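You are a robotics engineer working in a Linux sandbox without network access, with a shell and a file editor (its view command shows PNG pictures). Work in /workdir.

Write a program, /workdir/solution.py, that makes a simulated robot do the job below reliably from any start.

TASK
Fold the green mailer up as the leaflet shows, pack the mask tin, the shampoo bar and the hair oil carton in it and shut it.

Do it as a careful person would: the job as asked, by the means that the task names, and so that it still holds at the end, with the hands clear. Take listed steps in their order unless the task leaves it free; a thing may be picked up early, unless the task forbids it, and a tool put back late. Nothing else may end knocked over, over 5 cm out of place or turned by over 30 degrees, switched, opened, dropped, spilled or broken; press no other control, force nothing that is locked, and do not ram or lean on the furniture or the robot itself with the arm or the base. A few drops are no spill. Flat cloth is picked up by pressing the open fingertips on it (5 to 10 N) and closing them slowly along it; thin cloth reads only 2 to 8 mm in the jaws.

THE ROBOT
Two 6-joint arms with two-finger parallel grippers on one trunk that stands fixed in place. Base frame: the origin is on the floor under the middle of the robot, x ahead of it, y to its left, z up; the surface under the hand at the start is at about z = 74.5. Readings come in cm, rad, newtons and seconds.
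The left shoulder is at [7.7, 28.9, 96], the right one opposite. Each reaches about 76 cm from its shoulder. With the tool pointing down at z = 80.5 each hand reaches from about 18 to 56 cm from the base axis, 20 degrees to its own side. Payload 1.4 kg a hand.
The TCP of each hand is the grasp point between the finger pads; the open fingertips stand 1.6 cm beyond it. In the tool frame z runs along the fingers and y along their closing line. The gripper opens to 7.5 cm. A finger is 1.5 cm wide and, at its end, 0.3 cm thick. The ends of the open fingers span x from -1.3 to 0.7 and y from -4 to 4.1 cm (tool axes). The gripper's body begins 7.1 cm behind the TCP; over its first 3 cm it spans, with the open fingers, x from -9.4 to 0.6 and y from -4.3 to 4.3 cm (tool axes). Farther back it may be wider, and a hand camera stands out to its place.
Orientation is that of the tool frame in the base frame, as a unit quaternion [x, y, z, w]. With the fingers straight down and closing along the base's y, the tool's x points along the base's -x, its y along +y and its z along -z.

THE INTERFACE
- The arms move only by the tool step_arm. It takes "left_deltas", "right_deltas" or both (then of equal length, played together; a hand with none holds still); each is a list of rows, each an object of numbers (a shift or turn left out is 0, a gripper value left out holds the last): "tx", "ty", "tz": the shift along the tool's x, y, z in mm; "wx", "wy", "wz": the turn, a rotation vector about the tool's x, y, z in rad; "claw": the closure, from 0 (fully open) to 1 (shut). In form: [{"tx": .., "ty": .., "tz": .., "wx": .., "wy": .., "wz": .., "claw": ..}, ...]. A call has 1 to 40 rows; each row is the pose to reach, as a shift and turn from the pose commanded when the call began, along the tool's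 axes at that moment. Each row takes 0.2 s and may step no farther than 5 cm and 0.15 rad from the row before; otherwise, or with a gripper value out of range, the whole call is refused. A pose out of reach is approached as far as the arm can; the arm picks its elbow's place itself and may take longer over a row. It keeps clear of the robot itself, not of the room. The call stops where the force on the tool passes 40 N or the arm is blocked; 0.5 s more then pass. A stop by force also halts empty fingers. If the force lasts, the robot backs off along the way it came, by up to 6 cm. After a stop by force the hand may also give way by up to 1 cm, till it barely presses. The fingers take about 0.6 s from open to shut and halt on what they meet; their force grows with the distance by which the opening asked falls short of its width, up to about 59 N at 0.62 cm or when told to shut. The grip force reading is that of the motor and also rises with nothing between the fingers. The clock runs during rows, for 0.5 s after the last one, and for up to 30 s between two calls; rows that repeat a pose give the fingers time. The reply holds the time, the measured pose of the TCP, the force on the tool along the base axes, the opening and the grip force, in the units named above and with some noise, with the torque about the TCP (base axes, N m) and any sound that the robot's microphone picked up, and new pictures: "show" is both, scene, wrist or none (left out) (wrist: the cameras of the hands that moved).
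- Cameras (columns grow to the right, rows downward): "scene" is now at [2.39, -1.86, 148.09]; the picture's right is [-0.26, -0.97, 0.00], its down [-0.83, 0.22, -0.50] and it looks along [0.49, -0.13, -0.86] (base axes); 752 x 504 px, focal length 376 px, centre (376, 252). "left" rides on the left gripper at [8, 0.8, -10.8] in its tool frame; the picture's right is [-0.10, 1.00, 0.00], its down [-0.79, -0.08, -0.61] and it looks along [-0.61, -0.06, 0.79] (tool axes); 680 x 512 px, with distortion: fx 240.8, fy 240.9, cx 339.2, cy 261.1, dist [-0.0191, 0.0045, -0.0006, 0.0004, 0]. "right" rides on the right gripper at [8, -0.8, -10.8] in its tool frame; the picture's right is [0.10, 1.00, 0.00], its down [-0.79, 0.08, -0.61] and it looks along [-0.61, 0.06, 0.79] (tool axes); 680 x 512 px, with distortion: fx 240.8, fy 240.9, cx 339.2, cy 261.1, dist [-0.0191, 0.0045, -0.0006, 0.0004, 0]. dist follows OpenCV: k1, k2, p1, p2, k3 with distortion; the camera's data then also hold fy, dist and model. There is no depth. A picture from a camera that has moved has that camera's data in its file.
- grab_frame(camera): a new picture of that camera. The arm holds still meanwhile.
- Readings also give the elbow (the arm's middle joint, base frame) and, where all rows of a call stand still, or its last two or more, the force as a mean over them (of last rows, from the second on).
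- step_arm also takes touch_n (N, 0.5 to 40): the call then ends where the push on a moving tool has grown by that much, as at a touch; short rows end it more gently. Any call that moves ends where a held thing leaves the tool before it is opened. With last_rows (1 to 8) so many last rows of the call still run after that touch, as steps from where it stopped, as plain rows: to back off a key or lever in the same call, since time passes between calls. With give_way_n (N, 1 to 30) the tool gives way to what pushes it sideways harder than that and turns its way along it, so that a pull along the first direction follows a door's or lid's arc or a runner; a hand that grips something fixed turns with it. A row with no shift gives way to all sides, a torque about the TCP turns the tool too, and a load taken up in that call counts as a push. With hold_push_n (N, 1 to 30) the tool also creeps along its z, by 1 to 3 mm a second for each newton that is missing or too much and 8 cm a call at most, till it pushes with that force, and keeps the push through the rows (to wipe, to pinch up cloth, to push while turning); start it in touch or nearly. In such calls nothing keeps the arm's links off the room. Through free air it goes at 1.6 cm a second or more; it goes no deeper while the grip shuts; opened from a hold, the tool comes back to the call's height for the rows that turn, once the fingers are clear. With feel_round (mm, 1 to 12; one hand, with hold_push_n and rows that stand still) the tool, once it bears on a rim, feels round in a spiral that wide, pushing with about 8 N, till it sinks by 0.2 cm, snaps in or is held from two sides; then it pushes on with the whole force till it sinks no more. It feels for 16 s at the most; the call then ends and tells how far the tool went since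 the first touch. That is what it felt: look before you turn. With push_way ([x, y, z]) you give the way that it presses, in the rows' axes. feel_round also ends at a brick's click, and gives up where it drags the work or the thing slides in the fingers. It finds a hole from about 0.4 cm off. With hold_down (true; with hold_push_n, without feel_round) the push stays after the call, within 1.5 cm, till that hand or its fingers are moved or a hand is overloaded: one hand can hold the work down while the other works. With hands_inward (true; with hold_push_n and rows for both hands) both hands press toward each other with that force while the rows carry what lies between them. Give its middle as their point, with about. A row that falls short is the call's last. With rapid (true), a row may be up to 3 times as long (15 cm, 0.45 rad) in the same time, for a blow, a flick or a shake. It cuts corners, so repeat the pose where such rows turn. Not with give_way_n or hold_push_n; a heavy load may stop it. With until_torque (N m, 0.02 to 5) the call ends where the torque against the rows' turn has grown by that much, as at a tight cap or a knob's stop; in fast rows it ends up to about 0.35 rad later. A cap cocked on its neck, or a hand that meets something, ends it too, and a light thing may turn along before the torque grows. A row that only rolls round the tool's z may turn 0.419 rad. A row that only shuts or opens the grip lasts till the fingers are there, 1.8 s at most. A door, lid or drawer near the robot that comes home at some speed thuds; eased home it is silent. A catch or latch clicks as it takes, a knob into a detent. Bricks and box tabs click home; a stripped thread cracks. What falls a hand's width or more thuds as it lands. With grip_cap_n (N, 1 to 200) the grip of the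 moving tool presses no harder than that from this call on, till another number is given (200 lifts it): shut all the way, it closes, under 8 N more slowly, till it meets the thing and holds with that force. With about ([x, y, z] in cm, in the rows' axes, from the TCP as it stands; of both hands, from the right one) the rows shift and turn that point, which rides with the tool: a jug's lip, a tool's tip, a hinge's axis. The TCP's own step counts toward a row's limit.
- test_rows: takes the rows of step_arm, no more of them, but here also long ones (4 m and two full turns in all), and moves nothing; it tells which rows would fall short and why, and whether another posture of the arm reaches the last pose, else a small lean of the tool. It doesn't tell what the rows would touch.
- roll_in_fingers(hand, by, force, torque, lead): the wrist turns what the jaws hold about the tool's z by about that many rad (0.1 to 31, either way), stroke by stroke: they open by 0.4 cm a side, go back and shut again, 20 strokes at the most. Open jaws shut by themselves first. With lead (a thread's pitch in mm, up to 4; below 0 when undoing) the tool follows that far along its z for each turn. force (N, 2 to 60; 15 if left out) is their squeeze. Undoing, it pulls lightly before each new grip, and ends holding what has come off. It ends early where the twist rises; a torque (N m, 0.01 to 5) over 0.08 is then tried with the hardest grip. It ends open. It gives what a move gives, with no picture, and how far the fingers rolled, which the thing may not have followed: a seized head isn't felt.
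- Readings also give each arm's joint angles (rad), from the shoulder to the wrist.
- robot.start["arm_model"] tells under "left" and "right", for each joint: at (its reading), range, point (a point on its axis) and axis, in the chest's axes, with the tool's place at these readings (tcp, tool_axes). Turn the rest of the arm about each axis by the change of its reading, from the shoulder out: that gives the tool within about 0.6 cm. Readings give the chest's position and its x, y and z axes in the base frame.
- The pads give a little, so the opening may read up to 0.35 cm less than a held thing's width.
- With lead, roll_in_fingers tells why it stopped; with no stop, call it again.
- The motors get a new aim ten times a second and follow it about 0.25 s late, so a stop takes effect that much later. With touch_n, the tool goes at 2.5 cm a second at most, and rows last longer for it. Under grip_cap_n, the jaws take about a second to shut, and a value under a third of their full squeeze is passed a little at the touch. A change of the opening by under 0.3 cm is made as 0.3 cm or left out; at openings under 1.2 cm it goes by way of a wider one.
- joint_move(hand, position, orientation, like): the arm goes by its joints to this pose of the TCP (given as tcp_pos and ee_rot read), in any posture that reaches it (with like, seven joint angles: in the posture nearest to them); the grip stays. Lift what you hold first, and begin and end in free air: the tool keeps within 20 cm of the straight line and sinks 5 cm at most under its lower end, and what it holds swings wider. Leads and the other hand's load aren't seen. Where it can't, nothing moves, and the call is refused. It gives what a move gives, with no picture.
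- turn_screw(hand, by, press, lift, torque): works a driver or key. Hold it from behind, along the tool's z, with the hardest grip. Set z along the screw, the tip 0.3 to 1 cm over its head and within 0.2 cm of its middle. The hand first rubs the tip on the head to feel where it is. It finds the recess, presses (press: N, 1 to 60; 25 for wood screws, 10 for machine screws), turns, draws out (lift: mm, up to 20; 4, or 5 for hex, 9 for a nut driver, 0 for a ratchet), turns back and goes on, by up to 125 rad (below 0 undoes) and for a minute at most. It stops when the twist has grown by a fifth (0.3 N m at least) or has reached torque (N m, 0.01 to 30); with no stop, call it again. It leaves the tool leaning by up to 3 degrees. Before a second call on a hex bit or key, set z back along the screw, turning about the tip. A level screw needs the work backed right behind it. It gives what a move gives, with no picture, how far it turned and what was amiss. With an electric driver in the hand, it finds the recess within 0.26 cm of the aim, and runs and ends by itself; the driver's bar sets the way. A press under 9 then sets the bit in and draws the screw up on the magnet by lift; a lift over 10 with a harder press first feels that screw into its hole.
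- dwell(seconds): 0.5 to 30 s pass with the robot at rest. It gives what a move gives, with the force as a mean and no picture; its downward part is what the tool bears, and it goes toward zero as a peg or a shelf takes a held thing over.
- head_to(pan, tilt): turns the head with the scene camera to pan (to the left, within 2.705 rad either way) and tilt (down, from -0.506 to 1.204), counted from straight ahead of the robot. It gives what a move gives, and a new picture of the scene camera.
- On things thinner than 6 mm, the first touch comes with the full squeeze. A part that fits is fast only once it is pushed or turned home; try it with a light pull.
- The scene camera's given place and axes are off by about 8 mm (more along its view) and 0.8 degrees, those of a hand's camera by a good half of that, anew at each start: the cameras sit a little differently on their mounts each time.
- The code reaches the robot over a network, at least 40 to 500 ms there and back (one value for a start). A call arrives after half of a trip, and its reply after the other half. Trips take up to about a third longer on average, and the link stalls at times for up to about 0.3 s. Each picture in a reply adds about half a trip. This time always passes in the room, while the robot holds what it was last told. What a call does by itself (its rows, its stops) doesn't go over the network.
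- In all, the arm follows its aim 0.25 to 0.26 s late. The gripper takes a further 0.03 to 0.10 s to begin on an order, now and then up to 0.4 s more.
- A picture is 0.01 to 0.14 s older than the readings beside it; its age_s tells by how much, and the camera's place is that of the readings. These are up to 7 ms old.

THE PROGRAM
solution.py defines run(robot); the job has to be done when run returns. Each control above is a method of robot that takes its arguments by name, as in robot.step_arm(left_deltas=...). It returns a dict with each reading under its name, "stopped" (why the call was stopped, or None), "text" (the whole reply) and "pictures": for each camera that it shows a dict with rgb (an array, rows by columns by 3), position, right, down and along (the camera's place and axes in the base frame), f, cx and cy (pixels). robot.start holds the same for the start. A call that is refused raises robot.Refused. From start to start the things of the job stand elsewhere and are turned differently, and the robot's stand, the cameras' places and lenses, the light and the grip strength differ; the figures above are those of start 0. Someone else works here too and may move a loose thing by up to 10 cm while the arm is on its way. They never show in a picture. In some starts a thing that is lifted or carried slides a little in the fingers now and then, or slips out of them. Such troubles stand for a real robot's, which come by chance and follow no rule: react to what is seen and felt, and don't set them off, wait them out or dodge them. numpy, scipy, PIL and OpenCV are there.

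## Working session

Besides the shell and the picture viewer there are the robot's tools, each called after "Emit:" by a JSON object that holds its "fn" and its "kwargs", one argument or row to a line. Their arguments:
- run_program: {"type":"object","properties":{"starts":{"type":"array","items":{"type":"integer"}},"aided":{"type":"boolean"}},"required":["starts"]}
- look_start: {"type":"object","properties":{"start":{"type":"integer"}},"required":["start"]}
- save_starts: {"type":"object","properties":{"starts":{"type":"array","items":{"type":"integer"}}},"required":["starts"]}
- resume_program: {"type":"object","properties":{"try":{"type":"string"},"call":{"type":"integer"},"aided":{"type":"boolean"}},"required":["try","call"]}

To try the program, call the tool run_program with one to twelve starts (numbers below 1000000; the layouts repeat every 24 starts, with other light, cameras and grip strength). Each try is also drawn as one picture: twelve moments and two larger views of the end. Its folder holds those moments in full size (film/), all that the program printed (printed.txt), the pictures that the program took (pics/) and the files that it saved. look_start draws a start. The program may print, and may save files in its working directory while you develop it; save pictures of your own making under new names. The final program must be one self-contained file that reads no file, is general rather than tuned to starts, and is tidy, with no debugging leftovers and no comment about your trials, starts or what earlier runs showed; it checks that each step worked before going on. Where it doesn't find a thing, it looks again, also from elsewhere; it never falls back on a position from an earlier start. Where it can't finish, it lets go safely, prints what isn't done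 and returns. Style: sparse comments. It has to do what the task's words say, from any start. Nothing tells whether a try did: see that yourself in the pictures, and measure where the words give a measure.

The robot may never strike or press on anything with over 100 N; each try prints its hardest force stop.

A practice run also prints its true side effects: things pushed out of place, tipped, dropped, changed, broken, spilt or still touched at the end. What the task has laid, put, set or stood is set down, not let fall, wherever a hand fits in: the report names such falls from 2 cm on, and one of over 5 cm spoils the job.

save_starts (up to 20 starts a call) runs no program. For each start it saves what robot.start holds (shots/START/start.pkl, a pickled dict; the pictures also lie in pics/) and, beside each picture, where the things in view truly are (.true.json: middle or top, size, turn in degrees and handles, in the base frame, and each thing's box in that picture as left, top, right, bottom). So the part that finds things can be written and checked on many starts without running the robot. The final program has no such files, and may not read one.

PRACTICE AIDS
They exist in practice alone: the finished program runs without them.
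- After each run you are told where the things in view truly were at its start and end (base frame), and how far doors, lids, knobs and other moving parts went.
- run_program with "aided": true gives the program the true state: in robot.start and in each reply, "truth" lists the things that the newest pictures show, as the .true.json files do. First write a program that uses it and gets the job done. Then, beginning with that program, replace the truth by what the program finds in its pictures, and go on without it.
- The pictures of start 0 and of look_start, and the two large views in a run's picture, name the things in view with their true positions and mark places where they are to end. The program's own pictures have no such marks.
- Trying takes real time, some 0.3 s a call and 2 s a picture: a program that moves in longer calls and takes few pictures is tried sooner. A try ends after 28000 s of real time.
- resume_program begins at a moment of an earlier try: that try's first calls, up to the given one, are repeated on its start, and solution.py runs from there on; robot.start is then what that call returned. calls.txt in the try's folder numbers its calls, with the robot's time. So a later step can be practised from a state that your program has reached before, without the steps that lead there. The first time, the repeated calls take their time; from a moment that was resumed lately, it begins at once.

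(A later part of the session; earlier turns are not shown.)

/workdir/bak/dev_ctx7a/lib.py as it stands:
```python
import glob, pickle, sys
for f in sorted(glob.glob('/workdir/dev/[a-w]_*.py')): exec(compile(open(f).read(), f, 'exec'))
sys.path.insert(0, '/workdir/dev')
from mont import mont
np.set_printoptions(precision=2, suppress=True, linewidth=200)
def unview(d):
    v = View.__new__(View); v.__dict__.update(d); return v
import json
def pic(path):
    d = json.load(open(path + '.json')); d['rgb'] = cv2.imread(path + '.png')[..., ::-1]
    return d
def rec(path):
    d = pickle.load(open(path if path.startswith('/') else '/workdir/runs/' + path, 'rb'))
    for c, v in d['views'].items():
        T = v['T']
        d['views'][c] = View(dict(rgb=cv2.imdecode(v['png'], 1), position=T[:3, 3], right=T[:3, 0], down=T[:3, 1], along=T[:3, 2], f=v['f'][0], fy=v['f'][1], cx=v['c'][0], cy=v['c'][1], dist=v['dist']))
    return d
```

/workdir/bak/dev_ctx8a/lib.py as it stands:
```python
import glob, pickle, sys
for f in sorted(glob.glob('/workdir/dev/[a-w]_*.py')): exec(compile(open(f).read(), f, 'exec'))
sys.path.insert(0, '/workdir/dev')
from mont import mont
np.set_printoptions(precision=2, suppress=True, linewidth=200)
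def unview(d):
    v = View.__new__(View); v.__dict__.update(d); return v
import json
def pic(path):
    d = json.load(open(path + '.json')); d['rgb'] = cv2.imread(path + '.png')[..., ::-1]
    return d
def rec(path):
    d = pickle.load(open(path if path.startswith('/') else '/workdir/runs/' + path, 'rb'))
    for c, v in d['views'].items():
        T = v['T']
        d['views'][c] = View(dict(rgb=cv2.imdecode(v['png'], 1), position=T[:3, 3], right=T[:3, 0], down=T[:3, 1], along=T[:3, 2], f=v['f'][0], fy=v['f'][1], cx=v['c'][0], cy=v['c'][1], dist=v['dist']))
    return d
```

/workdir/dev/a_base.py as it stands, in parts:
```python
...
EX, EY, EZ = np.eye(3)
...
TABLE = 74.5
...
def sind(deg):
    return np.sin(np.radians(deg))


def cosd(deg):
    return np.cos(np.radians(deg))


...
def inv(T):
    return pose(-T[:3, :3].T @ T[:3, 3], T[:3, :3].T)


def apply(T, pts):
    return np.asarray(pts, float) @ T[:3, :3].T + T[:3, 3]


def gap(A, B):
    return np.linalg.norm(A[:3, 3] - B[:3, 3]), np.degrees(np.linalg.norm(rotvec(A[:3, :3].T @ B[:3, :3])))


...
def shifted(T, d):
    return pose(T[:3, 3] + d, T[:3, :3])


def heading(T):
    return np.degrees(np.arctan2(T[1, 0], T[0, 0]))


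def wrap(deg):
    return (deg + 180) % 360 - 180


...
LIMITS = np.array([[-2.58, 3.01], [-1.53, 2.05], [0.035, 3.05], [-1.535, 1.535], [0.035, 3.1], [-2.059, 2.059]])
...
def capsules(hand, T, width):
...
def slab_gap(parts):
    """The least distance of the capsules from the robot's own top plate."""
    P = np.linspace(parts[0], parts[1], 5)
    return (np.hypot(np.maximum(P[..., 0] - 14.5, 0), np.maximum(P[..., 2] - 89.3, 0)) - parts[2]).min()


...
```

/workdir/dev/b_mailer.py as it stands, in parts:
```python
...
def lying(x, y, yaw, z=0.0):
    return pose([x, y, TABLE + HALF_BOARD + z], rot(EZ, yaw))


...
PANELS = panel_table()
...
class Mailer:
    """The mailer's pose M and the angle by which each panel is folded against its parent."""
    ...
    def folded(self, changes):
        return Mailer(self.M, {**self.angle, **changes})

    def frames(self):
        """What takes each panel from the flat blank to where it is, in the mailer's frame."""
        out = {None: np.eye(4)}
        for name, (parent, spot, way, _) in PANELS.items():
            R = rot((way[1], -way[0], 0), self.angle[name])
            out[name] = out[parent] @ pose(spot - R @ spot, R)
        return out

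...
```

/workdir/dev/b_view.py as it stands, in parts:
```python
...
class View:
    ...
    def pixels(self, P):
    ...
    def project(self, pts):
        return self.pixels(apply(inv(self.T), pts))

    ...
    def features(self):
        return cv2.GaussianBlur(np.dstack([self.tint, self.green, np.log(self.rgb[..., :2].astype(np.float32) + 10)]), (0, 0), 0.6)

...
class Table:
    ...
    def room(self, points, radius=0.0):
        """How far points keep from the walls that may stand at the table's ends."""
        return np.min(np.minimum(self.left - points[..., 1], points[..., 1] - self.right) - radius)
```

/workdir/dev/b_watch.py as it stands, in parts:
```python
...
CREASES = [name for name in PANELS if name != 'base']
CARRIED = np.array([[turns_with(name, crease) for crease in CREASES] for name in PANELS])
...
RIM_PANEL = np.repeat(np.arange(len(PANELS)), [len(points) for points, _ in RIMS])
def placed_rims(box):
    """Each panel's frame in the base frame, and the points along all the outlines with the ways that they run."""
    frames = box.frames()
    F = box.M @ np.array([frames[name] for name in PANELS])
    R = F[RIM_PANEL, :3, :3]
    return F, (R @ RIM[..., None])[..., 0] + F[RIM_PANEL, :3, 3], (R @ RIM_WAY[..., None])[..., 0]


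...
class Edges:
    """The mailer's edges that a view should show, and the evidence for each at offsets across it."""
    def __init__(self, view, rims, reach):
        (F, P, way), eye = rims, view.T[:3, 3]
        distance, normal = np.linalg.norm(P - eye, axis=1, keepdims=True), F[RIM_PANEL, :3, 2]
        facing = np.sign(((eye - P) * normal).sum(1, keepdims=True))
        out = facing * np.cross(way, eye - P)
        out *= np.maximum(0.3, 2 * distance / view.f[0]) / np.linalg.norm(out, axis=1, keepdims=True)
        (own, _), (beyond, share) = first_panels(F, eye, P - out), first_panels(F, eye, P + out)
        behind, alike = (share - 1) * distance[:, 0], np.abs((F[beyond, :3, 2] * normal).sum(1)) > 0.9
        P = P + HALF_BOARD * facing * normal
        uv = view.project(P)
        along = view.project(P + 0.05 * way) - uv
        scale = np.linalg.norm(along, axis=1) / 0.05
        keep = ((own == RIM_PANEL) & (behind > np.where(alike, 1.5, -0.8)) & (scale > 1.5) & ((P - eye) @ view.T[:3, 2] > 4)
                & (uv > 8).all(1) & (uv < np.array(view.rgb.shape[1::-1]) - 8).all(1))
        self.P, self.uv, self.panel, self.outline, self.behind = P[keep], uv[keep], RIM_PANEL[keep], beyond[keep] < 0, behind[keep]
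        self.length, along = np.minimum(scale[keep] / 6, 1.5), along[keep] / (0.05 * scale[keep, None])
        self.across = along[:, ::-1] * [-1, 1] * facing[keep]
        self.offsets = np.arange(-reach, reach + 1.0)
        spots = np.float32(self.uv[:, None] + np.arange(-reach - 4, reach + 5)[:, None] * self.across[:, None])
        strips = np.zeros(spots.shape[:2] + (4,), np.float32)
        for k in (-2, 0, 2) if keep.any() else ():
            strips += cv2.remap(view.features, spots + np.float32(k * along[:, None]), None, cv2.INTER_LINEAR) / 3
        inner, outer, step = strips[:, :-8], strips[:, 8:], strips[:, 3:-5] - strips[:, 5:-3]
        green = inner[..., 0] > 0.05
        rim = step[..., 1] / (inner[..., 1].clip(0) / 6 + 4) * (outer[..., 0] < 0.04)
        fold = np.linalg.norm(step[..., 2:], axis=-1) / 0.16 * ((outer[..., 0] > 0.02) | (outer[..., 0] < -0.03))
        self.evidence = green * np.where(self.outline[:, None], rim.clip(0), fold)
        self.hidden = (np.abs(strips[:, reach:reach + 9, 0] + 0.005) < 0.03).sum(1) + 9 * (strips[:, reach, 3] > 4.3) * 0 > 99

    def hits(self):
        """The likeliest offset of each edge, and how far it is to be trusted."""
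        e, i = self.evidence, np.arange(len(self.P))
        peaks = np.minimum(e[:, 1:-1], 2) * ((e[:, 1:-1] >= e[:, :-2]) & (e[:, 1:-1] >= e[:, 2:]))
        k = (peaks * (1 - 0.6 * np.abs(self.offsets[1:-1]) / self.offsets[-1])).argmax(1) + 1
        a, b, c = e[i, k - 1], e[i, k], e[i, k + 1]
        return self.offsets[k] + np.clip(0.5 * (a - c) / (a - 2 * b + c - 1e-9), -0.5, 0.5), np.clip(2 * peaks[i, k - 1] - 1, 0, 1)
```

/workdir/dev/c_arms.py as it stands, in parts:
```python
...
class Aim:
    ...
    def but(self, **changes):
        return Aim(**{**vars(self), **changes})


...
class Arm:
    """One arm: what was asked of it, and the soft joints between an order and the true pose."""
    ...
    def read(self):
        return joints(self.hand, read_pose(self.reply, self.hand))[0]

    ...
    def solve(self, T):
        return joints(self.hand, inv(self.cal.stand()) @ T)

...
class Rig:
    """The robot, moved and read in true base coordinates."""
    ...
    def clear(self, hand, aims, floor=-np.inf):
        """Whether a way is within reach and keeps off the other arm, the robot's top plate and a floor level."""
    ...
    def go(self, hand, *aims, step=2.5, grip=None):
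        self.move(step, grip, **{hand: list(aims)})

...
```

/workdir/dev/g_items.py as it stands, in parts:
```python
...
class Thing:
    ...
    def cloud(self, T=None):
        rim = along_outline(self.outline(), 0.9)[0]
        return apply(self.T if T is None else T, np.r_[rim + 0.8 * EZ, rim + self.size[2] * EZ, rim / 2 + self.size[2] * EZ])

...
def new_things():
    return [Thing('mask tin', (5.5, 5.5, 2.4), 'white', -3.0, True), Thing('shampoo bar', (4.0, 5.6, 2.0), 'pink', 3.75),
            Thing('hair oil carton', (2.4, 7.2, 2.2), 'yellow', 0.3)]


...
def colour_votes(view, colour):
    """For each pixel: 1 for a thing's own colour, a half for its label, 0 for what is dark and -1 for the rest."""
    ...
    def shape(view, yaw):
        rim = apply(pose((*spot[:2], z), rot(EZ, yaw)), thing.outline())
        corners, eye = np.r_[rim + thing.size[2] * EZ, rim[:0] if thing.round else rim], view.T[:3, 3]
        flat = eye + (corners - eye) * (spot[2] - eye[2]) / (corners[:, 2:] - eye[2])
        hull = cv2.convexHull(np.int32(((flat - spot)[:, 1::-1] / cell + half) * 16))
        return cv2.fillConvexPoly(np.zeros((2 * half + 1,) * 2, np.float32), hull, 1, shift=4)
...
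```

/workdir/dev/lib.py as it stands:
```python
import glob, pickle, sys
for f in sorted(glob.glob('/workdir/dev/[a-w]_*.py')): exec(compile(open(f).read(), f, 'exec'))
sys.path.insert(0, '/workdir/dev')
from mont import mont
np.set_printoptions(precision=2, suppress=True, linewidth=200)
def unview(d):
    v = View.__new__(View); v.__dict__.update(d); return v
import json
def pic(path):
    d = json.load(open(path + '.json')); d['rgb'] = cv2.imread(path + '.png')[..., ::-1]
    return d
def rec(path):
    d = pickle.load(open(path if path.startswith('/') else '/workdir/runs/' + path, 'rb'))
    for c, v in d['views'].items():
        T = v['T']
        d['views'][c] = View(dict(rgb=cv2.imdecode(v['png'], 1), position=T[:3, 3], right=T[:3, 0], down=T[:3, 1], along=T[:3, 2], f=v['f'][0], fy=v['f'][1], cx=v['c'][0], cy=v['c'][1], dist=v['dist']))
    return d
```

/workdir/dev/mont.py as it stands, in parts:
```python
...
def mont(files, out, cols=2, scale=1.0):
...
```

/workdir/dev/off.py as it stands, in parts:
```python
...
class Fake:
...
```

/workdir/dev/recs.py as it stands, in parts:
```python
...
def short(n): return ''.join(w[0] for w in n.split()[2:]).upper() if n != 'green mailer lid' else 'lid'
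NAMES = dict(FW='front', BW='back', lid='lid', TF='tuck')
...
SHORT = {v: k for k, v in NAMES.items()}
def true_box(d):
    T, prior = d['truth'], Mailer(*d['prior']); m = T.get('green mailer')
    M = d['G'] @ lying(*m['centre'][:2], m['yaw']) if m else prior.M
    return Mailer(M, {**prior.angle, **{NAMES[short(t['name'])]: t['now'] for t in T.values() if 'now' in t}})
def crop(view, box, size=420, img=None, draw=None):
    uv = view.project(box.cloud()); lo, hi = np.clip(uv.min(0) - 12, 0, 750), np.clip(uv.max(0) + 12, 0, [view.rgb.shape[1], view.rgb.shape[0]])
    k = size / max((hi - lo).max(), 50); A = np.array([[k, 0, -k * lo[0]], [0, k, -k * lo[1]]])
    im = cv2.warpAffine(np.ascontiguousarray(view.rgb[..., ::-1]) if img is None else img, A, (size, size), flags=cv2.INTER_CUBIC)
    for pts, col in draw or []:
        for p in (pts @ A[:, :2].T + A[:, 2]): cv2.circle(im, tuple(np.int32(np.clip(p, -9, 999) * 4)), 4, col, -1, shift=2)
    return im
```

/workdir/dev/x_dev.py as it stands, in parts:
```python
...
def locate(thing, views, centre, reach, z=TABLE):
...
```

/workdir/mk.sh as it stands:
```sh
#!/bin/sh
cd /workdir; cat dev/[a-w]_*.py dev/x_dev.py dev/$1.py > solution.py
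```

View /workdir/tmp/m.png

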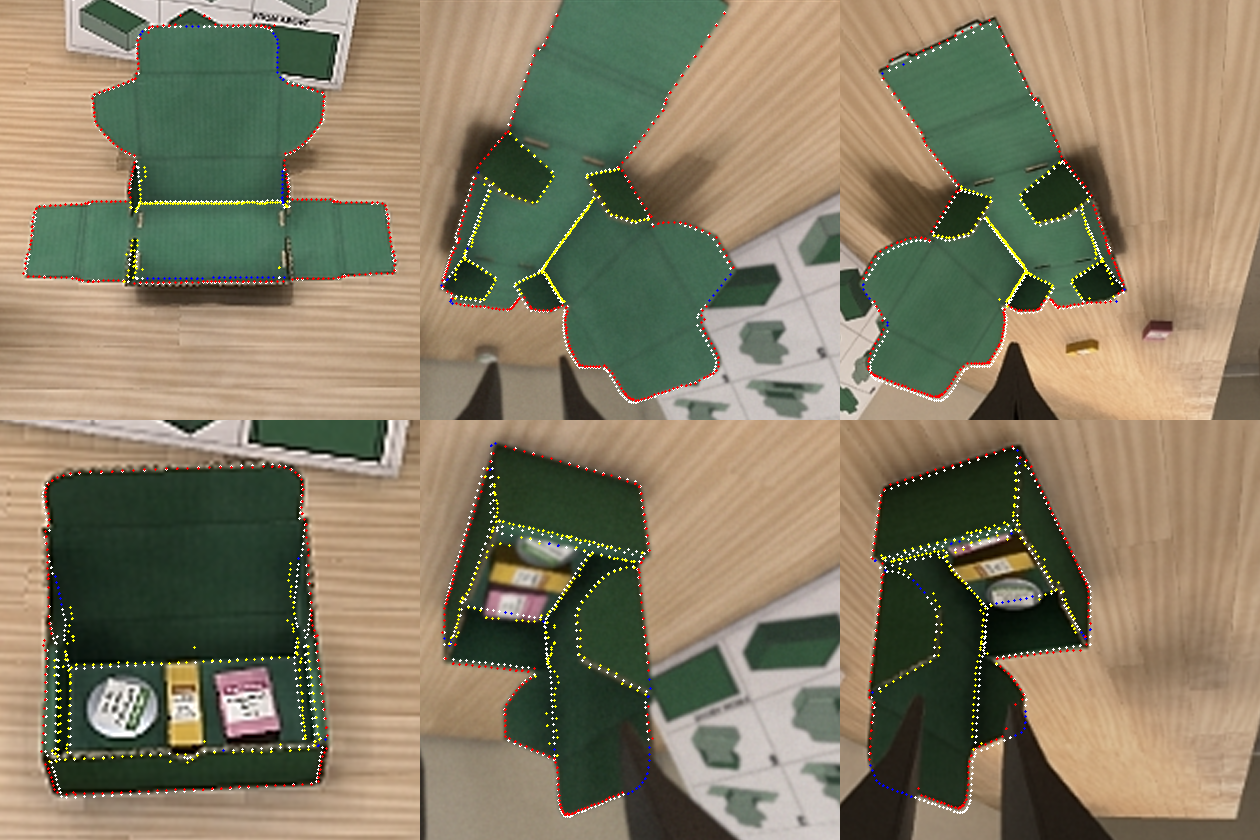

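```bash
cd /workdir && python3 - <<'E'
s = open('/workdir/dev/b_watch.py').read()
s = s.replace('''        self.hidden = (np.abs(strips[:, reach:reach + 9, 0] + 0.005) < 0.03).sum(1) + 9 * (strips[:, reach, 3] > 4.3) * 0 > 99
''', '')
s = s.replace('''        self.P, self.uv, self.panel, self.outline, self.behind = P[keep], uv[keep], RIM_PANEL[keep], beyond[keep] < 0, behind[keep]
''', '''        keep[keep] = ~view.blocked[tuple(np.int32(uv[keep]).T[::-1])]
        self.P, self.uv, self.panel, self.outline = P[keep], uv[keep], RIM_PANEL[keep], beyond[keep] < 0
''')
s += '''

def arm_shadow(view, arms):
    """The pixels that the arms may cover."""
    mask = np.zeros(view.rgb.shape[:2], np.uint8)
    for hand, (T, width) in arms.items():
        a, b, radius = capsules(hand, T, width)
        P = apply(inv(view.T), np.linspace(a, b, 16))
        size = (radius + 0.3) * view.f[0] / np.maximum(P[..., 2], 1)
        seen = P[..., 2] > radius + 2
        for spot, r in zip(np.int32(view.pixels(P)[seen]).tolist(), np.int32(size[seen]).tolist()):
            cv2.circle(mask, spot, r, 1, -1)
    return mask > 0


class Sighting:
    """Pictures of one moment, to which the mailer's pose and angles are fitted."""

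    def __init__(self, views, arms):
        self.views, self.votes = views, []
        for view in views:
            view.blocked = arm_shadow(view, arms)
            votes = np.interp(view.features[..., 0], [-0.04, -0.02, 0.03, 0.06], [-1, -0.4, -0.4, 1]) * ~view.blocked
            self.votes.append(cv2.resize(np.float32(votes), None, fx=0.5, fy=0.5, interpolation=cv2.INTER_AREA))

    def overlap(self, points):
        """How much more green than anything else lies within the silhouettes of the outlines."""
        total, ends = 0, np.flatnonzero(np.diff(RIM_PANEL)) + 1
        for view, votes in zip(self.views, self.votes):
            mask = np.zeros(votes.shape, np.uint8)
            for outline in np.split(np.int32(view.project(points) * 2 - 1), ends):
                cv2.fillPoly(mask, [outline], 1, shift=2)
            total += cv2.mean(votes, mask)[0] * cv2.countNonZero(mask)
        return total / 40

    def support(self, box):
        """For each panel, the length of the edges that should show and of those that do."""
        rims, out = placed_rims(box), np.zeros((2, len(PANELS)))
        for view in self.views:
            edges = Edges(view, rims, 2)
            shown = np.clip(2 * edges.evidence.max(1, initial=0) - 1, 0, 1)
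            out += [np.bincount(edges.panel, edges.length * w, len(PANELS)) for w in (1, shown)]
        return out

    def score(self, box):
        due, shown = self.support(box).sum(1)
        return shown - 0.6 * due + self.overlap(placed_rims(box)[1])

    def refine(self, box, reaches=(9, 6, 4, 3)):
        """The nearby state that brings the mailer's edges onto those in the pictures."""
        start, n = box, len(CREASES)
        spread = np.r_[1, 1, 4, [box.play(name) for name in CREASES], [0.8] * (2 * len(self.views))]
        x = np.zeros(len(spread))
        for reach in reaches:
            rims, rows = placed_rims(box), []
            F = rims[0][1:]
            hinges = np.array([apply(T, PANELS[name][1]) for T, name in zip(F, CREASES)])
            axes = np.array([T[:3, :3] @ np.cross(PANELS[name][2], EZ) for T, name in zip(F, CREASES)])
            for k, view in enumerate(self.views):
                edges = Edges(view, rims, reach)
                P, (offset, trust) = edges.P, edges.hits()
                slope = np.stack([((view.project(P + 0.01 * e) - edges.uv) * edges.across).sum(1) / 0.01 for e in np.eye(3)], 1)
                J = np.zeros((len(P), len(x)))
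                J[:, :2], J[:, 2] = slope[:, :2], np.radians(np.cross(P - box.M[:3, 3], slope)[:, 2])
                J[:, 3:3 + n] = np.radians((np.cross(P[:, None] - hinges, slope[:, None]) * axes).sum(-1)) * CARRIED[edges.panel]
                J[:, 3 + n + 2 * k:5 + n + 2 * k] = edges.across
                rows.append((J, offset + J[:, :3 + n] @ x[:3 + n], trust * edges.length * np.where(edges.outline, 1, 0.5)))
            J, wanted, trust = (np.concatenate(part) for part in zip(*rows))
            for _ in range(4):
                w = 0.3 * trust / (1 + ((J @ x - wanted) / (reach / 3)) ** 2)
                x = np.linalg.solve(J.T @ (J * w[:, None]) + np.diag(spread ** -2), J.T @ (w * wanted))
            box = Mailer(lying(*(start.M[:2, 3] + x[:2]), heading(start.M) + x[2]), {name: start.angle[name] + d for name, d in zip(CREASES, x[3:])})
        return box

    def search_place(self, box):
        """The place within some 14 cm at which the mailer's silhouettes hold the most green."""
        points, best = apply(inv(box.M), placed_rims(box)[1]), np.r_[box.M[:2, 3], heading(box.M)]
        for step, counts in (3.5, (4, 4, 1)), (1.4, (2, 2, 3)), (0.6, (2, 2, 2)):
            grid = best + np.array(list(product(*(range(-c, c + 1) for c in counts)))) * step * [1, 1, 4]
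            best = max(grid, key=lambda place: self.overlap(apply(lying(*place), points)))
        return Mailer(lying(*best), box.angle)

    def search_angle(self, box, name, doubtful):
        """The best of all angles at one crease, unless nothing speaks against the present one."""
        options = [box.folded({name: a}) for a in np.arange(0, 112, 3 if name in ('back', 'lid') else 5)]
        if doubtful or max(self.overlap(placed_rims(option)[1]) for option in options) > self.overlap(placed_rims(box)[1]) + 4:
            return max(options, key=self.score)

    def fit(self, expected):
        """The mailer as the pictures show it, and the share of its edges that they bear out."""
        box = self.refine(expected)

        def better(other):
            other = other and self.refine(other)
            return other if other and self.score(other) > self.score(box) + 5 else box
        for _ in range(3):
            before = box
            for k, name in enumerate(CREASES):
                if k == 0 or box is not last:
                    last, (due, shown) = box, self.support(box)
                    if k == 0 and shown.sum() < 0.7 * due.sum():
                        box = better(self.search_place(box))
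                box = better(self.search_angle(box, name, shown[k + 1] < 0.65 * due[k + 1] - 2))
            if box is before:
                break
        due, shown = self.support(box).sum(1)
        return box, shown / max(due, 50)
'''
open('/workdir/dev/b_watch.py', 'w').write(s)
s = open('/workdir/dev/b_mailer.py').read()
s = s.replace('''    def frames(self):''', '''    def locked(self, s):
        return all(self.angle[name, s] > 75 for name in ('outer', 'top', 'inner'))

    def play(self, name):
        """By how much a crease's angle is likely to differ from what is expected."""
        if isinstance(name, tuple) and name[0] != 'wing' and self.locked(name[1]):
            return 0.5
        return 0.7 if abs(self.angle[name]) < 4 else 8

    def frames(self):''')
open('/workdir/dev/b_mailer.py', 'w').write(s)
E
cat > tmp/v3.py <<'E'
exec(open('/workdir/dev/recs.py').read())
import time, os
cv2.setNumThreads(1)
for run in sys.argv[1:]:
    for f in sorted(glob.glob(f'/workdir/runs/{run}/rec_*.pkl')):
        d = rec(f)
        if d['tag'] != 'observe': continue
        b, prior = true_box(d), Mailer(*d['prior']); t0 = time.time()
        box, q = Sighting(list(d['views'].values()), d['arms']).fit(prior)
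        seen = [NAMES[short(t['name'])] for t in d['truth'].values() if 'now' in t]
        e = {SHORT[n]: round(box.angle[n] - b.angle[n]) for n in seen if abs(box.angle[n] - b.angle[n]) > 2}
        print(run[-2:], f[-7:-4], f'{time.time() - t0:.1f}s q{q:.2f}', apply(inv(b.M), box.M[:3, 3])[:2].round(1), round(wrap(heading(box.M) - heading(b.M)), 1), ' '.join(f'{k}{v:+d}' for k, v in e.items()))
E
export OMP_NUM_THREADS=1 OPENBLAS_NUM_THREADS=1; python3 tmp/v3.py 059_start3 > tmp/o3.txt 2>&1 & python3 tmp/v3.py 059_start1 > tmp/o1.txt 2>&1; wait; paste <(cut -c1-75 tmp/o1.txt | awk '{printf "%-75s\n", $0}') <(cut -c1-75 tmp/o3.txt) | tr -s ' '
```

```text
t1 004 1.7s q0.98 [-0.1 -0.1] -0.1 	t3 004 1.4s q0.98 [0. 0.1] -0.0 
t1 008 1.5s q0.98 [-0.1 -0.1] -0.1 	t3 008 1.8s q0.98 [0. 0.1] 0.0 
t1 010 1.3s q0.99 [-0. -0.1] -0.9 	t3 012 1.3s q0.98 [0. 0.1] 0.0 
t1 012 1.2s q0.99 [-0. -0.1] -0.6 	t3 014 4.0s q0.99 [ 0. -0.] -0.1 
t1 014 1.5s q0.99 [-0.1 0. ] -0.5 	t3 016 1.4s q0.99 [-0. -0.] -0.7 
t1 016 1.4s q0.91 [-0. -0.] -0.5 	t3 018 1.3s q0.99 [ 0. -0.1] -0.1 
t1 018 1.3s q0.91 [ 0. -0.2] -0.2 	t3 020 1.2s q0.99 [ 0. -0.1] -0.2 
t1 020 1.9s q0.93 [ 0. -0.1] -0.0 	t3 022 1.3s q0.89 [-0. -0.] -0.2 
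t1 022 1.3s q0.93 [-0.1 -0. ] -0.9 	t3 024 2.3s q0.85 [-0. 0.] -0.7 
t1 024 1.9s q0.86 [-0. 0.] -0.9 	t3 026 2.4s q0.93 [-0. 0.1] -0.2 
t1 026 1.4s q0.93 [-0. 0.1] -0.5 	t3 028 2.5s q0.93 [-0. 0.1] 0.1 
t1 027 1.3s q0.90 [-0. 0.] -0.2 	t3 030 2.3s q0.89 [-0.1 0. ] 0.2 
t1 029 1.5s q0.94 [-0.1 -0. ] -0.3 	t3 032 1.7s q0.93 [0.1 0. ] -0.7 
t1 030 1.3s q0.92 [0.1 0. ] 0.0 	t3 033 2.0s q0.89 [0. 0.] -0.0 
t1 032 2.0s q0.90 [0.1 0.1] -0.0 	t3 035 1.6s q0.96 [-0.1 0.1] 0.1 
t1 034 1.3s q0.93 [-0. 0.1] 0.0 RFE+10 	t3 036 1.7s q0.92 [-0.1 0.1] 0.1 
t1 035 1.3s q0.92 [0.1 0.1] -0.6 RFE-2 LBE-10 	t3 038 2.1s q0.89 [ 0. -0.1] -0.4 
t1 036 1.6s q0.94 [0.2 0.1] -1.2 LIW+3 	t3 040 2.1s q0.82 [-0.1 -0.1] -0.0 RFE+4 RBE-4
t1 038 4.3s q0.93 [-0.1 -0. ] -0.7 LFE+20 RFE-2 RBE+3 	t3 041 1.4s q0.85 [ 0.1 -0.1] -0.2 LIW+2 LBE-10
t1 039 3.4s q0.87 [-0.1 0.1] -0.4 RFE+9 RBE-3 	t3 042 1.3s q0.95 [0. 0.1] -0.2 
t1 040 1.3s q0.90 [0. 0.1] -0.4 RWT+3 RIW-2 	t3 044 4.1s q0.91 [-0.2 0.1] -0.1 LFE+20
t1 044 1.3s q0.91 [0. 0.1] -0.5 	t3 045 4.5s q0.85 [-0.1 0.1] -0.2 RLW+5 RFE-7 RBE-2
t1 048 1.5s q0.90 [0. 0.1] -0.4 	t3 046 1.4s q0.94 [-0. 0.2] -0.3 
t1 053 1.5s q0.90 [0.1 0.1] -0.4 	t3 050 1.5s q0.93 [-0.1 0.1] -0.3 
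t1 055 1.8s q0.85 [ 0.1 -0.1] -0.3 	t3 054 1.4s q0.93 [-0.1 0.1] -0.3 
t1 056 1.3s q0.89 [-0. 0.1] -0.1 RLW+4 	t3 059 1.5s q0.92 [-0. 0.1] -0.2 
t1 058 1.4s q0.89 [-0.2 0.1] -0.6 	t3 061 2.0s q0.85 [-0.1 0.1] -0.3 FW-2
t1 059 1.4s q0.89 [0.1 0. ] -0.9 RLW+3 	t3 062 1.8s q0.90 [-0.1 0.2] -0.0 
t1 061 3.5s q0.87 [ 0.1 -0.1] -0.5 LWT-20 RLW+3 	t3 064 1.9s q0.89 [-0.2 -0. ] 0.1 
t1 062 1.4s q0.90 [0.1 0. ] -0.7 	t3 065 1.9s q0.90 [-0.1 0.2] -0.1 
t1 064 1.4s q0.94 [0.1 0. ] -0.5 	t3 067 2.5s q0.87 [-0.2 0.1] 0.1 
	t3 068 1.9s q0.88 [-0.1 0. ] -0.5 
	t3 070 1.9s q0.96 [-0.1 0.2] 0.3 
```

```bash
cd /workdir && python3 - <<'E'
s = open('/workdir/dev/b_watch.py').read()
s = s.replace("shown[k + 1] < 0.65 * due[k + 1] - 2))", "box.play(name) > 0.5 and shown[k + 1] < 0.65 * due[k + 1] - 2))")
open('/workdir/dev/b_watch.py', 'w').write(s)
E
cat > tmp/v4.py <<'E'
exec(open('/workdir/dev/recs.py').read())
import time, os
cv2.setNumThreads(1)
mode, run = sys.argv[1:3]
D = [(f, d) for f in sorted(glob.glob(f'/workdir/runs/{run}/rec_*.pkl')) for d in [rec(f)] if d['tag'] == 'observe']
rng = np.random.default_rng(1); ok = 0
for k, (f, d) in enumerate(D[:-1]):
    b = true_box(d); t0 = time.time()
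    if mode == 'next':
        nx = true_box(D[k + 1][1]); 
        if max(abs(nx.angle[n] - b.angle[n]) for n in CREASES) < 5: continue
        prior = Mailer(b.M, nx.angle)
    else:
        a = rng.uniform(0, 360); r = rng.uniform(2, 10)
        prior = Mailer(lying(b.M[0, 3] + r * cosd(a), b.M[1, 3] + r * sind(a), heading(b.M) + rng.uniform(-20, 20)), Mailer(*d['prior']).angle)
    box, q = Sighting(list(d['views'].values()), d['arms']).fit(prior)
    seen = [NAMES[short(t['name'])] for t in d['truth'].values() if 'now' in t]
    e = {SHORT[n]: (round(box.angle[n]), round(b.angle[n])) for n in seen if abs(box.angle[n] - b.angle[n]) > 4}
    if not e and gap(box.M, b.M)[0] < 0.3: ok += 1; continue
    print(f[-7:-4], f'{time.time() - t0:.1f}s q{q:.2f}', apply(inv(b.M), box.M[:3, 3])[:2].round(1), round(wrap(heading(box.M) - heading(b.M)), 1), ' '.join(f'{k}{v[0]}/{v[1]}' for k, v in e.items()))
print(mode, 'ok', ok)
E
export OMP_NUM_THREADS=1 OPENBLAS_NUM_THREADS=1; python3 tmp/v4.py next 059_start9 > tmp/o3.txt 2>&1 & python3 tmp/v4.py move 059_start9 > tmp/o1.txt 2>&1; wait; cat tmp/o3.txt tmp/o1.txt
```

```text
041 3.4s q0.77 [ 0. -0.] -0.2 LIW89/11 LWT90/13
045 3.1s q0.74 [-0.2 -0.1] -0.4 RIW91/10 RWT88/11
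071 9.5s q0.80 [-0.1  0. ] -0.3 LLW115/87 RLW85/89 TF108/58 lid32/-1
next ok 15
010 1.6s q0.98 [0.4 0. ] 0.7 
040 4.8s q0.89 [ 0.2 -0.1] -0.3 RFE98/89
041 4.1s q0.94 [ 0. -0.] -0.1 LBE81/90
045 5.1s q0.90 [-0.2 -0.1] -0.4 RIW14/10 RFE83/90
046 3.3s q0.93 [-0.   0.6] 0.5 FW83/89
move ok 30
```

```bash
cd /workdir && python3 - <<'E'
s = open('/workdir/dev/b_watch.py').read()
a = s.index('    def fit(self, expected):')
s = s[:a] + '''    def share(self, box):
        """The share of the mailer's edges that the pictures bear out."""
        due, shown = self.support(box).sum(1)
        return shown / max(due, 30)

    def fit(self, expected):
        box = self.refine(expected)
        for _ in range(6):
            due, shown = self.support(box)
            options = [self.search_angle(box, name, box.play(name) > 0.5 and shown[k] < 0.65 * due[k] - 2) for k, name in enumerate(CREASES, 1)]
            options += [self.search_place(box)] if shown.sum() < 0.75 * due.sum() else []
            best = max(map(self.refine, filter(None, options)), key=self.score, default=box)
            if self.score(best) < self.score(box) + 5:
                break
            box = self.refine(best)
        return box
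'''
open('/workdir/dev/b_watch.py', 'w').write(s)
for f in ('tmp/v3.py', 'tmp/v4.py'):
    s = open(f).read().replace("box, q = Sighting(list(d['views'].values()), d['arms']).fit(prior)", "S = Sighting(list(d['views'].values()), d['arms']); box = S.fit(prior); q = S.share(box)")
    open(f, 'w').write(s)
E
cat > tmp/v5.py <<'E'
exec(open('/workdir/dev/recs.py').read())
rng = np.random.default_rng(0)
for run in sys.argv[1:]:
    out = []
    for f in sorted(glob.glob(f'/workdir/runs/{run}/rec_*.pkl')):
        d = rec(f)
        if d['tag'] != 'confirm': continue
        prior = Mailer(*d['prior']); S = Sighting(list(d['views'].values()), d['arms']); row = []
        for r in (0, 1.5, 4):
            a = rng.uniform(0, 360); p = Mailer(shifted(prior.M, [r * cosd(a), r * sind(a), 0]), prior.angle)
            b = S.refine(p); row.append(f'{S.share(b):.2f}/{gap(b.M, p.M)[0]:.1f}')
        out.append(f[-7:-4] + f' n{S.support(prior)[0].sum():.0f} ' + ' '.join(row))
    print(run, ' | '.join(out))
E
export OMP_NUM_THREADS=1 OPENBLAS_NUM_THREADS=1; python3 tmp/v4.py next 059_start9 > tmp/o3.txt 2>&1 & python3 tmp/v5.py 059_start1 059_start3 059_start9;  python3 tmp/v4.py move 059_start1; wait; cat tmp/o3.txt
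```

```text
059_start1 009 n166 0.98/0.3 0.98/1.3 0.14/0.4 | 011 n217 0.99/0.2 0.99/1.7 0.23/2.5 | 013 n214 0.96/0.2 0.96/1.5 0.37/0.8 | 015 n168 0.98/0.2 0.98/1.6 0.43/0.8 | 017 n230 0.69/0.1 0.68/1.6 0.06/0.9 | 019 n400 0.95/0.1 0.95/1.6 0.80/3.1 | 021 n271 0.70/0.9 0.66/1.1 0.45/1.5 | 023 n249 0.84/0.1 0.85/1.6 0.08/0.2 | 025 n243 0.87/0.2 0.86/1.4 0.30/0.9 | 028 n247 0.91/0.1 0.81/1.7 0.10/0.4 | 031 n477 0.91/0.2 0.87/1.5 0.06/0.3 | 033 n262 0.94/0.1 0.21/0.4 0.73/3.3 | 037 n331 0.84/0.1 0.80/1.3 0.40/1.7 | 049 n495 0.90/0.1 0.79/1.5 0.07/0.1 | 054 n308 0.80/0.1 0.61/0.9 0.03/0.4 | 057 n388 0.83/0.2 0.57/0.5 0.12/0.8 | 060 n400 0.70/0.1 0.58/0.8 0.41/2.1 | 063 n177 0.97/0.1 0.69/0.5 0.03/0.6
059_start3 013 n156 0.99/0.2 0.55/1.0 0.18/0.6 | 015 n152 0.99/0.2 0.99/1.6 0.51/3.5 | 017 n134 1.00/0.1 1.00/1.6 0.03/0.2 | 019 n201 0.96/0.1 0.97/1.6 0.06/1.0 | 021 n158 0.97/0.1 0.96/1.4 0.62/2.4 | 023 n207 0.65/0.1 0.66/1.4 0.25/2.6 | 025 n384 0.91/0.1 0.91/1.4 0.57/0.4 | 027 n284 0.70/0.8 0.76/1.7 0.47/1.4 | 029 n230 0.86/0.1 0.85/1.5 0.24/0.4 | 031 n222 0.82/0.2 0.82/1.6 0.85/3.3 | 034 n252 0.92/0.2 0.37/0.1 0.31/0.9 | 037 n434 0.86/0.2 0.52/1.3 0.33/1.0 | 039 n255 0.91/0.2 0.92/1.6 0.06/0.6 | 043 n321 0.87/0.1 0.76/1.6 0.16/0.3 | 055 n493 0.92/0.3 0.82/1.5 0.14/0.3 | 060 n280 0.77/0.2 0.67/1.2 0.15/0.7 | 063 n366 0.76/0.1 0.28/0.4 0.28/0.5 | 066 n371 0.74/0.2 0.34/0.3 0.13/1.2 | 069 n142 0.99/0.2 0.81/0.5 0.00/0.0
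059_start9 009 n200 0.99/0.1 0.99/1.6 0.14/1.1 | 011 n155 0.99/0.2 0.99/1.4 0.10/0.5 | 013 n149 0.99/0.1 0.99/1.6 0.04/0.6 | 015 n130 1.00/0.1 1.00/1.4 0.20/0.3 | 017 n125 1.00/0.2 1.00/1.3 0.14/0.1 | 019 n204 0.99/0.2 0.99/1.4 0.71/3.2 | 021 n155 0.98/0.2 0.97/1.4 0.87/3.3 | 023 n215 0.66/0.3 0.66/1.4 0.09/0.6 | 025 n380 0.95/0.1 0.95/1.4 0.95/3.9 | 027 n277 0.83/0.2 0.57/0.9 0.88/3.9 | 029 n213 0.85/0.1 0.85/1.6 0.71/3.6 | 031 n240 0.83/0.2 0.83/1.7 0.39/2.0 | 034 n237 0.91/0.3 0.91/1.3 0.29/0.5 | 037 n429 0.86/0.1 0.77/1.5 0.05/0.7 | 039 n243 0.89/0.2 0.79/1.7 0.28/1.1 | 043 n320 0.85/0.1 0.75/1.2 0.43/2.6 | 058 n474 0.90/0.3 0.34/0.7 0.10/0.8 | 063 n305 0.76/0.1 0.64/1.2 0.51/2.4 | 066 n340 0.77/0.2 0.58/0.4 0.06/0.8 | 069 n373 0.76/0.2 0.38/0.4 0.15/0.2 | 072 n117 0.88/0.4 0.45/0.3 0.36/0.9
032 8.5s q0.89 [0.1 0.1] -0.0 LBE99/89
034 9.5s q0.93 [-0.   0.1] 0.0 RFE107/90
035 11.2s q0.92 [0.1 0.1] -0.6 LBE80/90
039 9.8s q0.87 [-0.1  0.1] -0.4 RFE98/90
056 6.9s q0.89 [-0.   0.1] -0.1 RLW93/88
061 3.5s q0.83 [ 0.1 -0.1] -0.5 LWT74/92
move ok 24
041 2.6s q0.77 [ 0. -0.] -0.2 LIW89/11 LWT90/13
045 3.1s q0.74 [-0.2 -0.1] -0.4 RIW91/10 RWT88/11
next ok 16
```

```bash
cd /workdir
cat > tmp/t5.py <<'E'
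exec(open('/workdir/dev/recs.py').read())
for run in sys.argv[1:]:
  for f in sorted(glob.glob(f'/workdir/runs/{run}/rec_*.pkl')):
    d = rec(f)
    if d['tag'] != 'observe': continue
    b = true_box(d); out = []
    if b.angle['inner', 1] < 70 or b.angle['wing', 1] > 20: continue
    for th in new_things():
        t = d['truth'].get(th.name)
        if not t: continue
        c = apply(d['G'], t['centre']); p = apply(inv(b.M), c)
        if abs(p[0]) > 9 or abs(p[1]) > 6: continue
        for views in (list(d['views'].values())[:1], list(d['views'].values())):
            T = locate(th, views, b.M[:2, 3], 10, TABLE + 0.3)
            out.append(f"{th.name.split()[-1]}{p[:2].round(1)} " * (len(views) == 1) + ('none' if T is None else str(((T[:3, 3] - c) @ b.M[:3, :3])[:2].round(1))))
    if out: print(run[-2:], f[-7:-4], ' '.join(out))
E
python3 tmp/t5.py 059_start1 059_start3 059_start9
```

```text
t1 044 tin[-2.7  0.1] [-0.1  0. ] [-0.  -0.1]
t1 048 tin[-2.7  0.1] [-0.  -0.1] [ 0.2 -0.1] bar[3.4 0.1] none none
t1 053 tin[-4.6  0.3] [ 0. -0.] none bar[4.8 0.4] [-0.1  0.2] [-0.1  0.1] carton[0.  0.4] none [-0.3  0.2]
t1 055 tin[-4.6  0.3] none [ 0.3 -0.4] bar[4.8 0.5] [ 0.1 -0.1] none carton[0.  0.4] [0.1 0.7] none
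t3 050 tin[-3. -0.] [-0.  -0.2] [-0.1 -0.2]
t3 054 tin[-3. -0.] [-0.  -0.2] [-0.  -0.2] bar[3.6 0.1] [ 0.1 -0. ] [-0.5  0.2]
t3 059 tin[-4.8  0.3] [-0.  -0.1] none bar[4.6 0.3] [0.1 0. ] none carton[0.1 0.1] none [-0.3  0.6]
t3 061 tin[-4.8  0.2] none [-0.2  0.3] bar[4.6 0.3] [0. 0.] none carton[0.1 0.1] [-0.2  0.3] none
t9 050 tin[-2.8  0.4] [-0.2 -0.2] [-0.1 -0.3]
t9 052 tin[-2.8  0.4] [-0.1 -0.2] [ 0.  -0.2]
t9 053 tin[-2.8  0.4] [-0.1 -0.2] [-0.1 -0.3]
t9 057 tin[-2.8  0.4] [-0.1 -0.2] [ 0.  -0.3] bar[3.8 0.6] [0. 0.] none
t9 062 tin[-4.9  0.4] [-0.1 -0.2] [ 0.4 -0.2] bar[4.7 0.7] [0.  0.1] none carton[0.2 0.1] none [-0.3  0.3]
t9 064 tin[-4.9  0.4] none [-0.1 -0. ] bar[4.7 0.6] [-0.1  0. ] none carton[0.2 0.1] [0.1 0.2] none
```

```bash
cd /workdir && cat > tmp/reach.py <<'E'
import sys
src = open('/workdir/dry').read().split("VERBOSE =")[0]
sys.argv = sys.argv[:1]; exec(src); VERBOSE = False
LOW = {}
def move(self, step=2.5, grip=None, **aims):
    for h, a in aims.items():
        for aim in (a if isinstance(a, list) else [a]):
            arm = self.arm[h]; arm.aim = aim.but(width=arm.aim.width if aim.width is None else aim.width)
            r = arm.room(aim); parts = capsules(h, aim.T, arm.aim.width); q = arm.solve(aim.T)[0]
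            lim = np.r_[q - LIMITS[:, 0], LIMITS[:, 1] - q]
            if r < LOW.get(h, (9,))[0]: LOW[h] = (r, f"q{lim.argmin() % 6 + 1}{'-+'[lim.argmin() // 6]}" if lim.min() < r + 0.05 else 'len')
            LOW['slab'] = min(LOW.get('slab', (99,)), (slab_gap(parts), ''))
Rig.move = move
Rig.travel = lambda self, hand, goal, box, but=None: self.go(hand, goal)
Rig.follow = lambda self, hand, *aims, **k: self.go(hand, *aims)
Rig.park = lambda *a: None
Arm.width = lambda self: 0.25
def table(steps, places):
    for place in places:
        rig = Rig(Fake()); box = Mailer(lying(*place)); row = []
        if place[2] < -45: box = box.folded({'front': 59, 'back': 74})
        for name, step, args in steps:
            LOW.clear(); box = step(rig, box, *args) or box
            row.append(name + ' ' + ' '.join(f'{k[0]}{v[0]:.2f}{v[1]}' if k != 'slab' else f's{v[0]:.0f}' for k, v in sorted(LOW.items()) if v[0] < (0.15 if k != 'slab' else 3)))
        print(place, ' | '.join(r for r in row if r.split()[1:]))
X = [('flick', start_front_wall, ()), ('raise', raise_front_wall, ()), ('back', fold_back_wall, ()), ('stand', stand_front_wall, ())]
Y = [(n, f, (s,)) for n, f in (('ear', fold_ears), ('side', fold_side), ('wing', fold_wing)) for s in (-1, 1)] + [('tuck', fold_tuck, ()), ('lid', close_lid, ())]
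if __name__ == '__main__':
    table(X, [(x, y, a) for x in (39, 41.5, 44, 46.5) for y in (-9, -6, -3) for a in (0,)] + [(42, -6, -7), (42, -6, 7)])
    table(Y, [(x, y, -90) for x in (39, 41.5, 44, 46.5) for y in (0, 3)] + [(43, 0, -97), (43, 0, -83)])
E
./mk.sh e1; python3 tmp/reach.py
```

```text
(39, -9, 0) 
(39, -6, 0) 
(39, -3, 0) 
(41.5, -9, 0) 
(41.5, -6, 0) 
(41.5, -3, 0) 
(44, -9, 0) 
(44, -6, 0) 
(44, -3, 0) 
(46.5, -9, 0) flick l0.08len | raise l0.08len
(46.5, -6, 0) 
(46.5, -3, 0) flick r0.14len
(42, -6, -7) back l0.12q4+
(42, -6, 7) 
(39, 0, -90) tuck r0.06q4-
(39, 3, -90) wing r-0.02q6+ | tuck r0.10q4-
(41.5, 0, -90) tuck r0.12q4-
(41.5, 3, -90) wing r0.01q6+
(44, 0, -90) tuck r0.13q4+
(44, 3, -90) wing r0.03q6+ | tuck r0.12len | lid r0.11len
(46.5, 0, -90) ear l-0.01len | ear r-0.01len | wing l0.03len | wing r0.03len | tuck r-0.10q4+ | lid r0.04len
(46.5, 3, -90) ear l-0.07len | ear r0.03len | wing l-0.07q4+ | wing r0.06q6+ | tuck r-0.10len | lid r-0.08len
(43, 0, -97) ear l-0.10len | wing l-0.13q4+ | wing r-0.08q6+ | tuck r0.13q4-
(43, 0, -83) ear r-0.10len | wing l-0.08q6+ | wing r-0.13q4+ | tuck r-0.21q4+
```

```bash
cd /workdir && cat > tmp/t6.py <<'E'
exec(open('/workdir/dev/recs.py').read())
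ims = []
for r in ('059_start1/rec_048', '059_start1/rec_053', '059_start3/rec_059', '059_start9/rec_064'):
    d = rec(r + '.pkl'); b = true_box(d); v = d['views']['scene']
    class B: cloud = lambda s: b.cloud(['base'])
    ims.append(crop(v, B(), 300)[:220])
    for c in ('white', 'pink', 'yellow'):
        ims.append(crop(v, B(), 300, img=np.repeat(((colour_votes(v, c)[..., None] + 1) * 127).astype(np.uint8), 3, 2))[:220])
mont(ims, '/workdir/tmp/m.png', 4)
E
python3 tmp/t6.py
```

```text
(no output)
```

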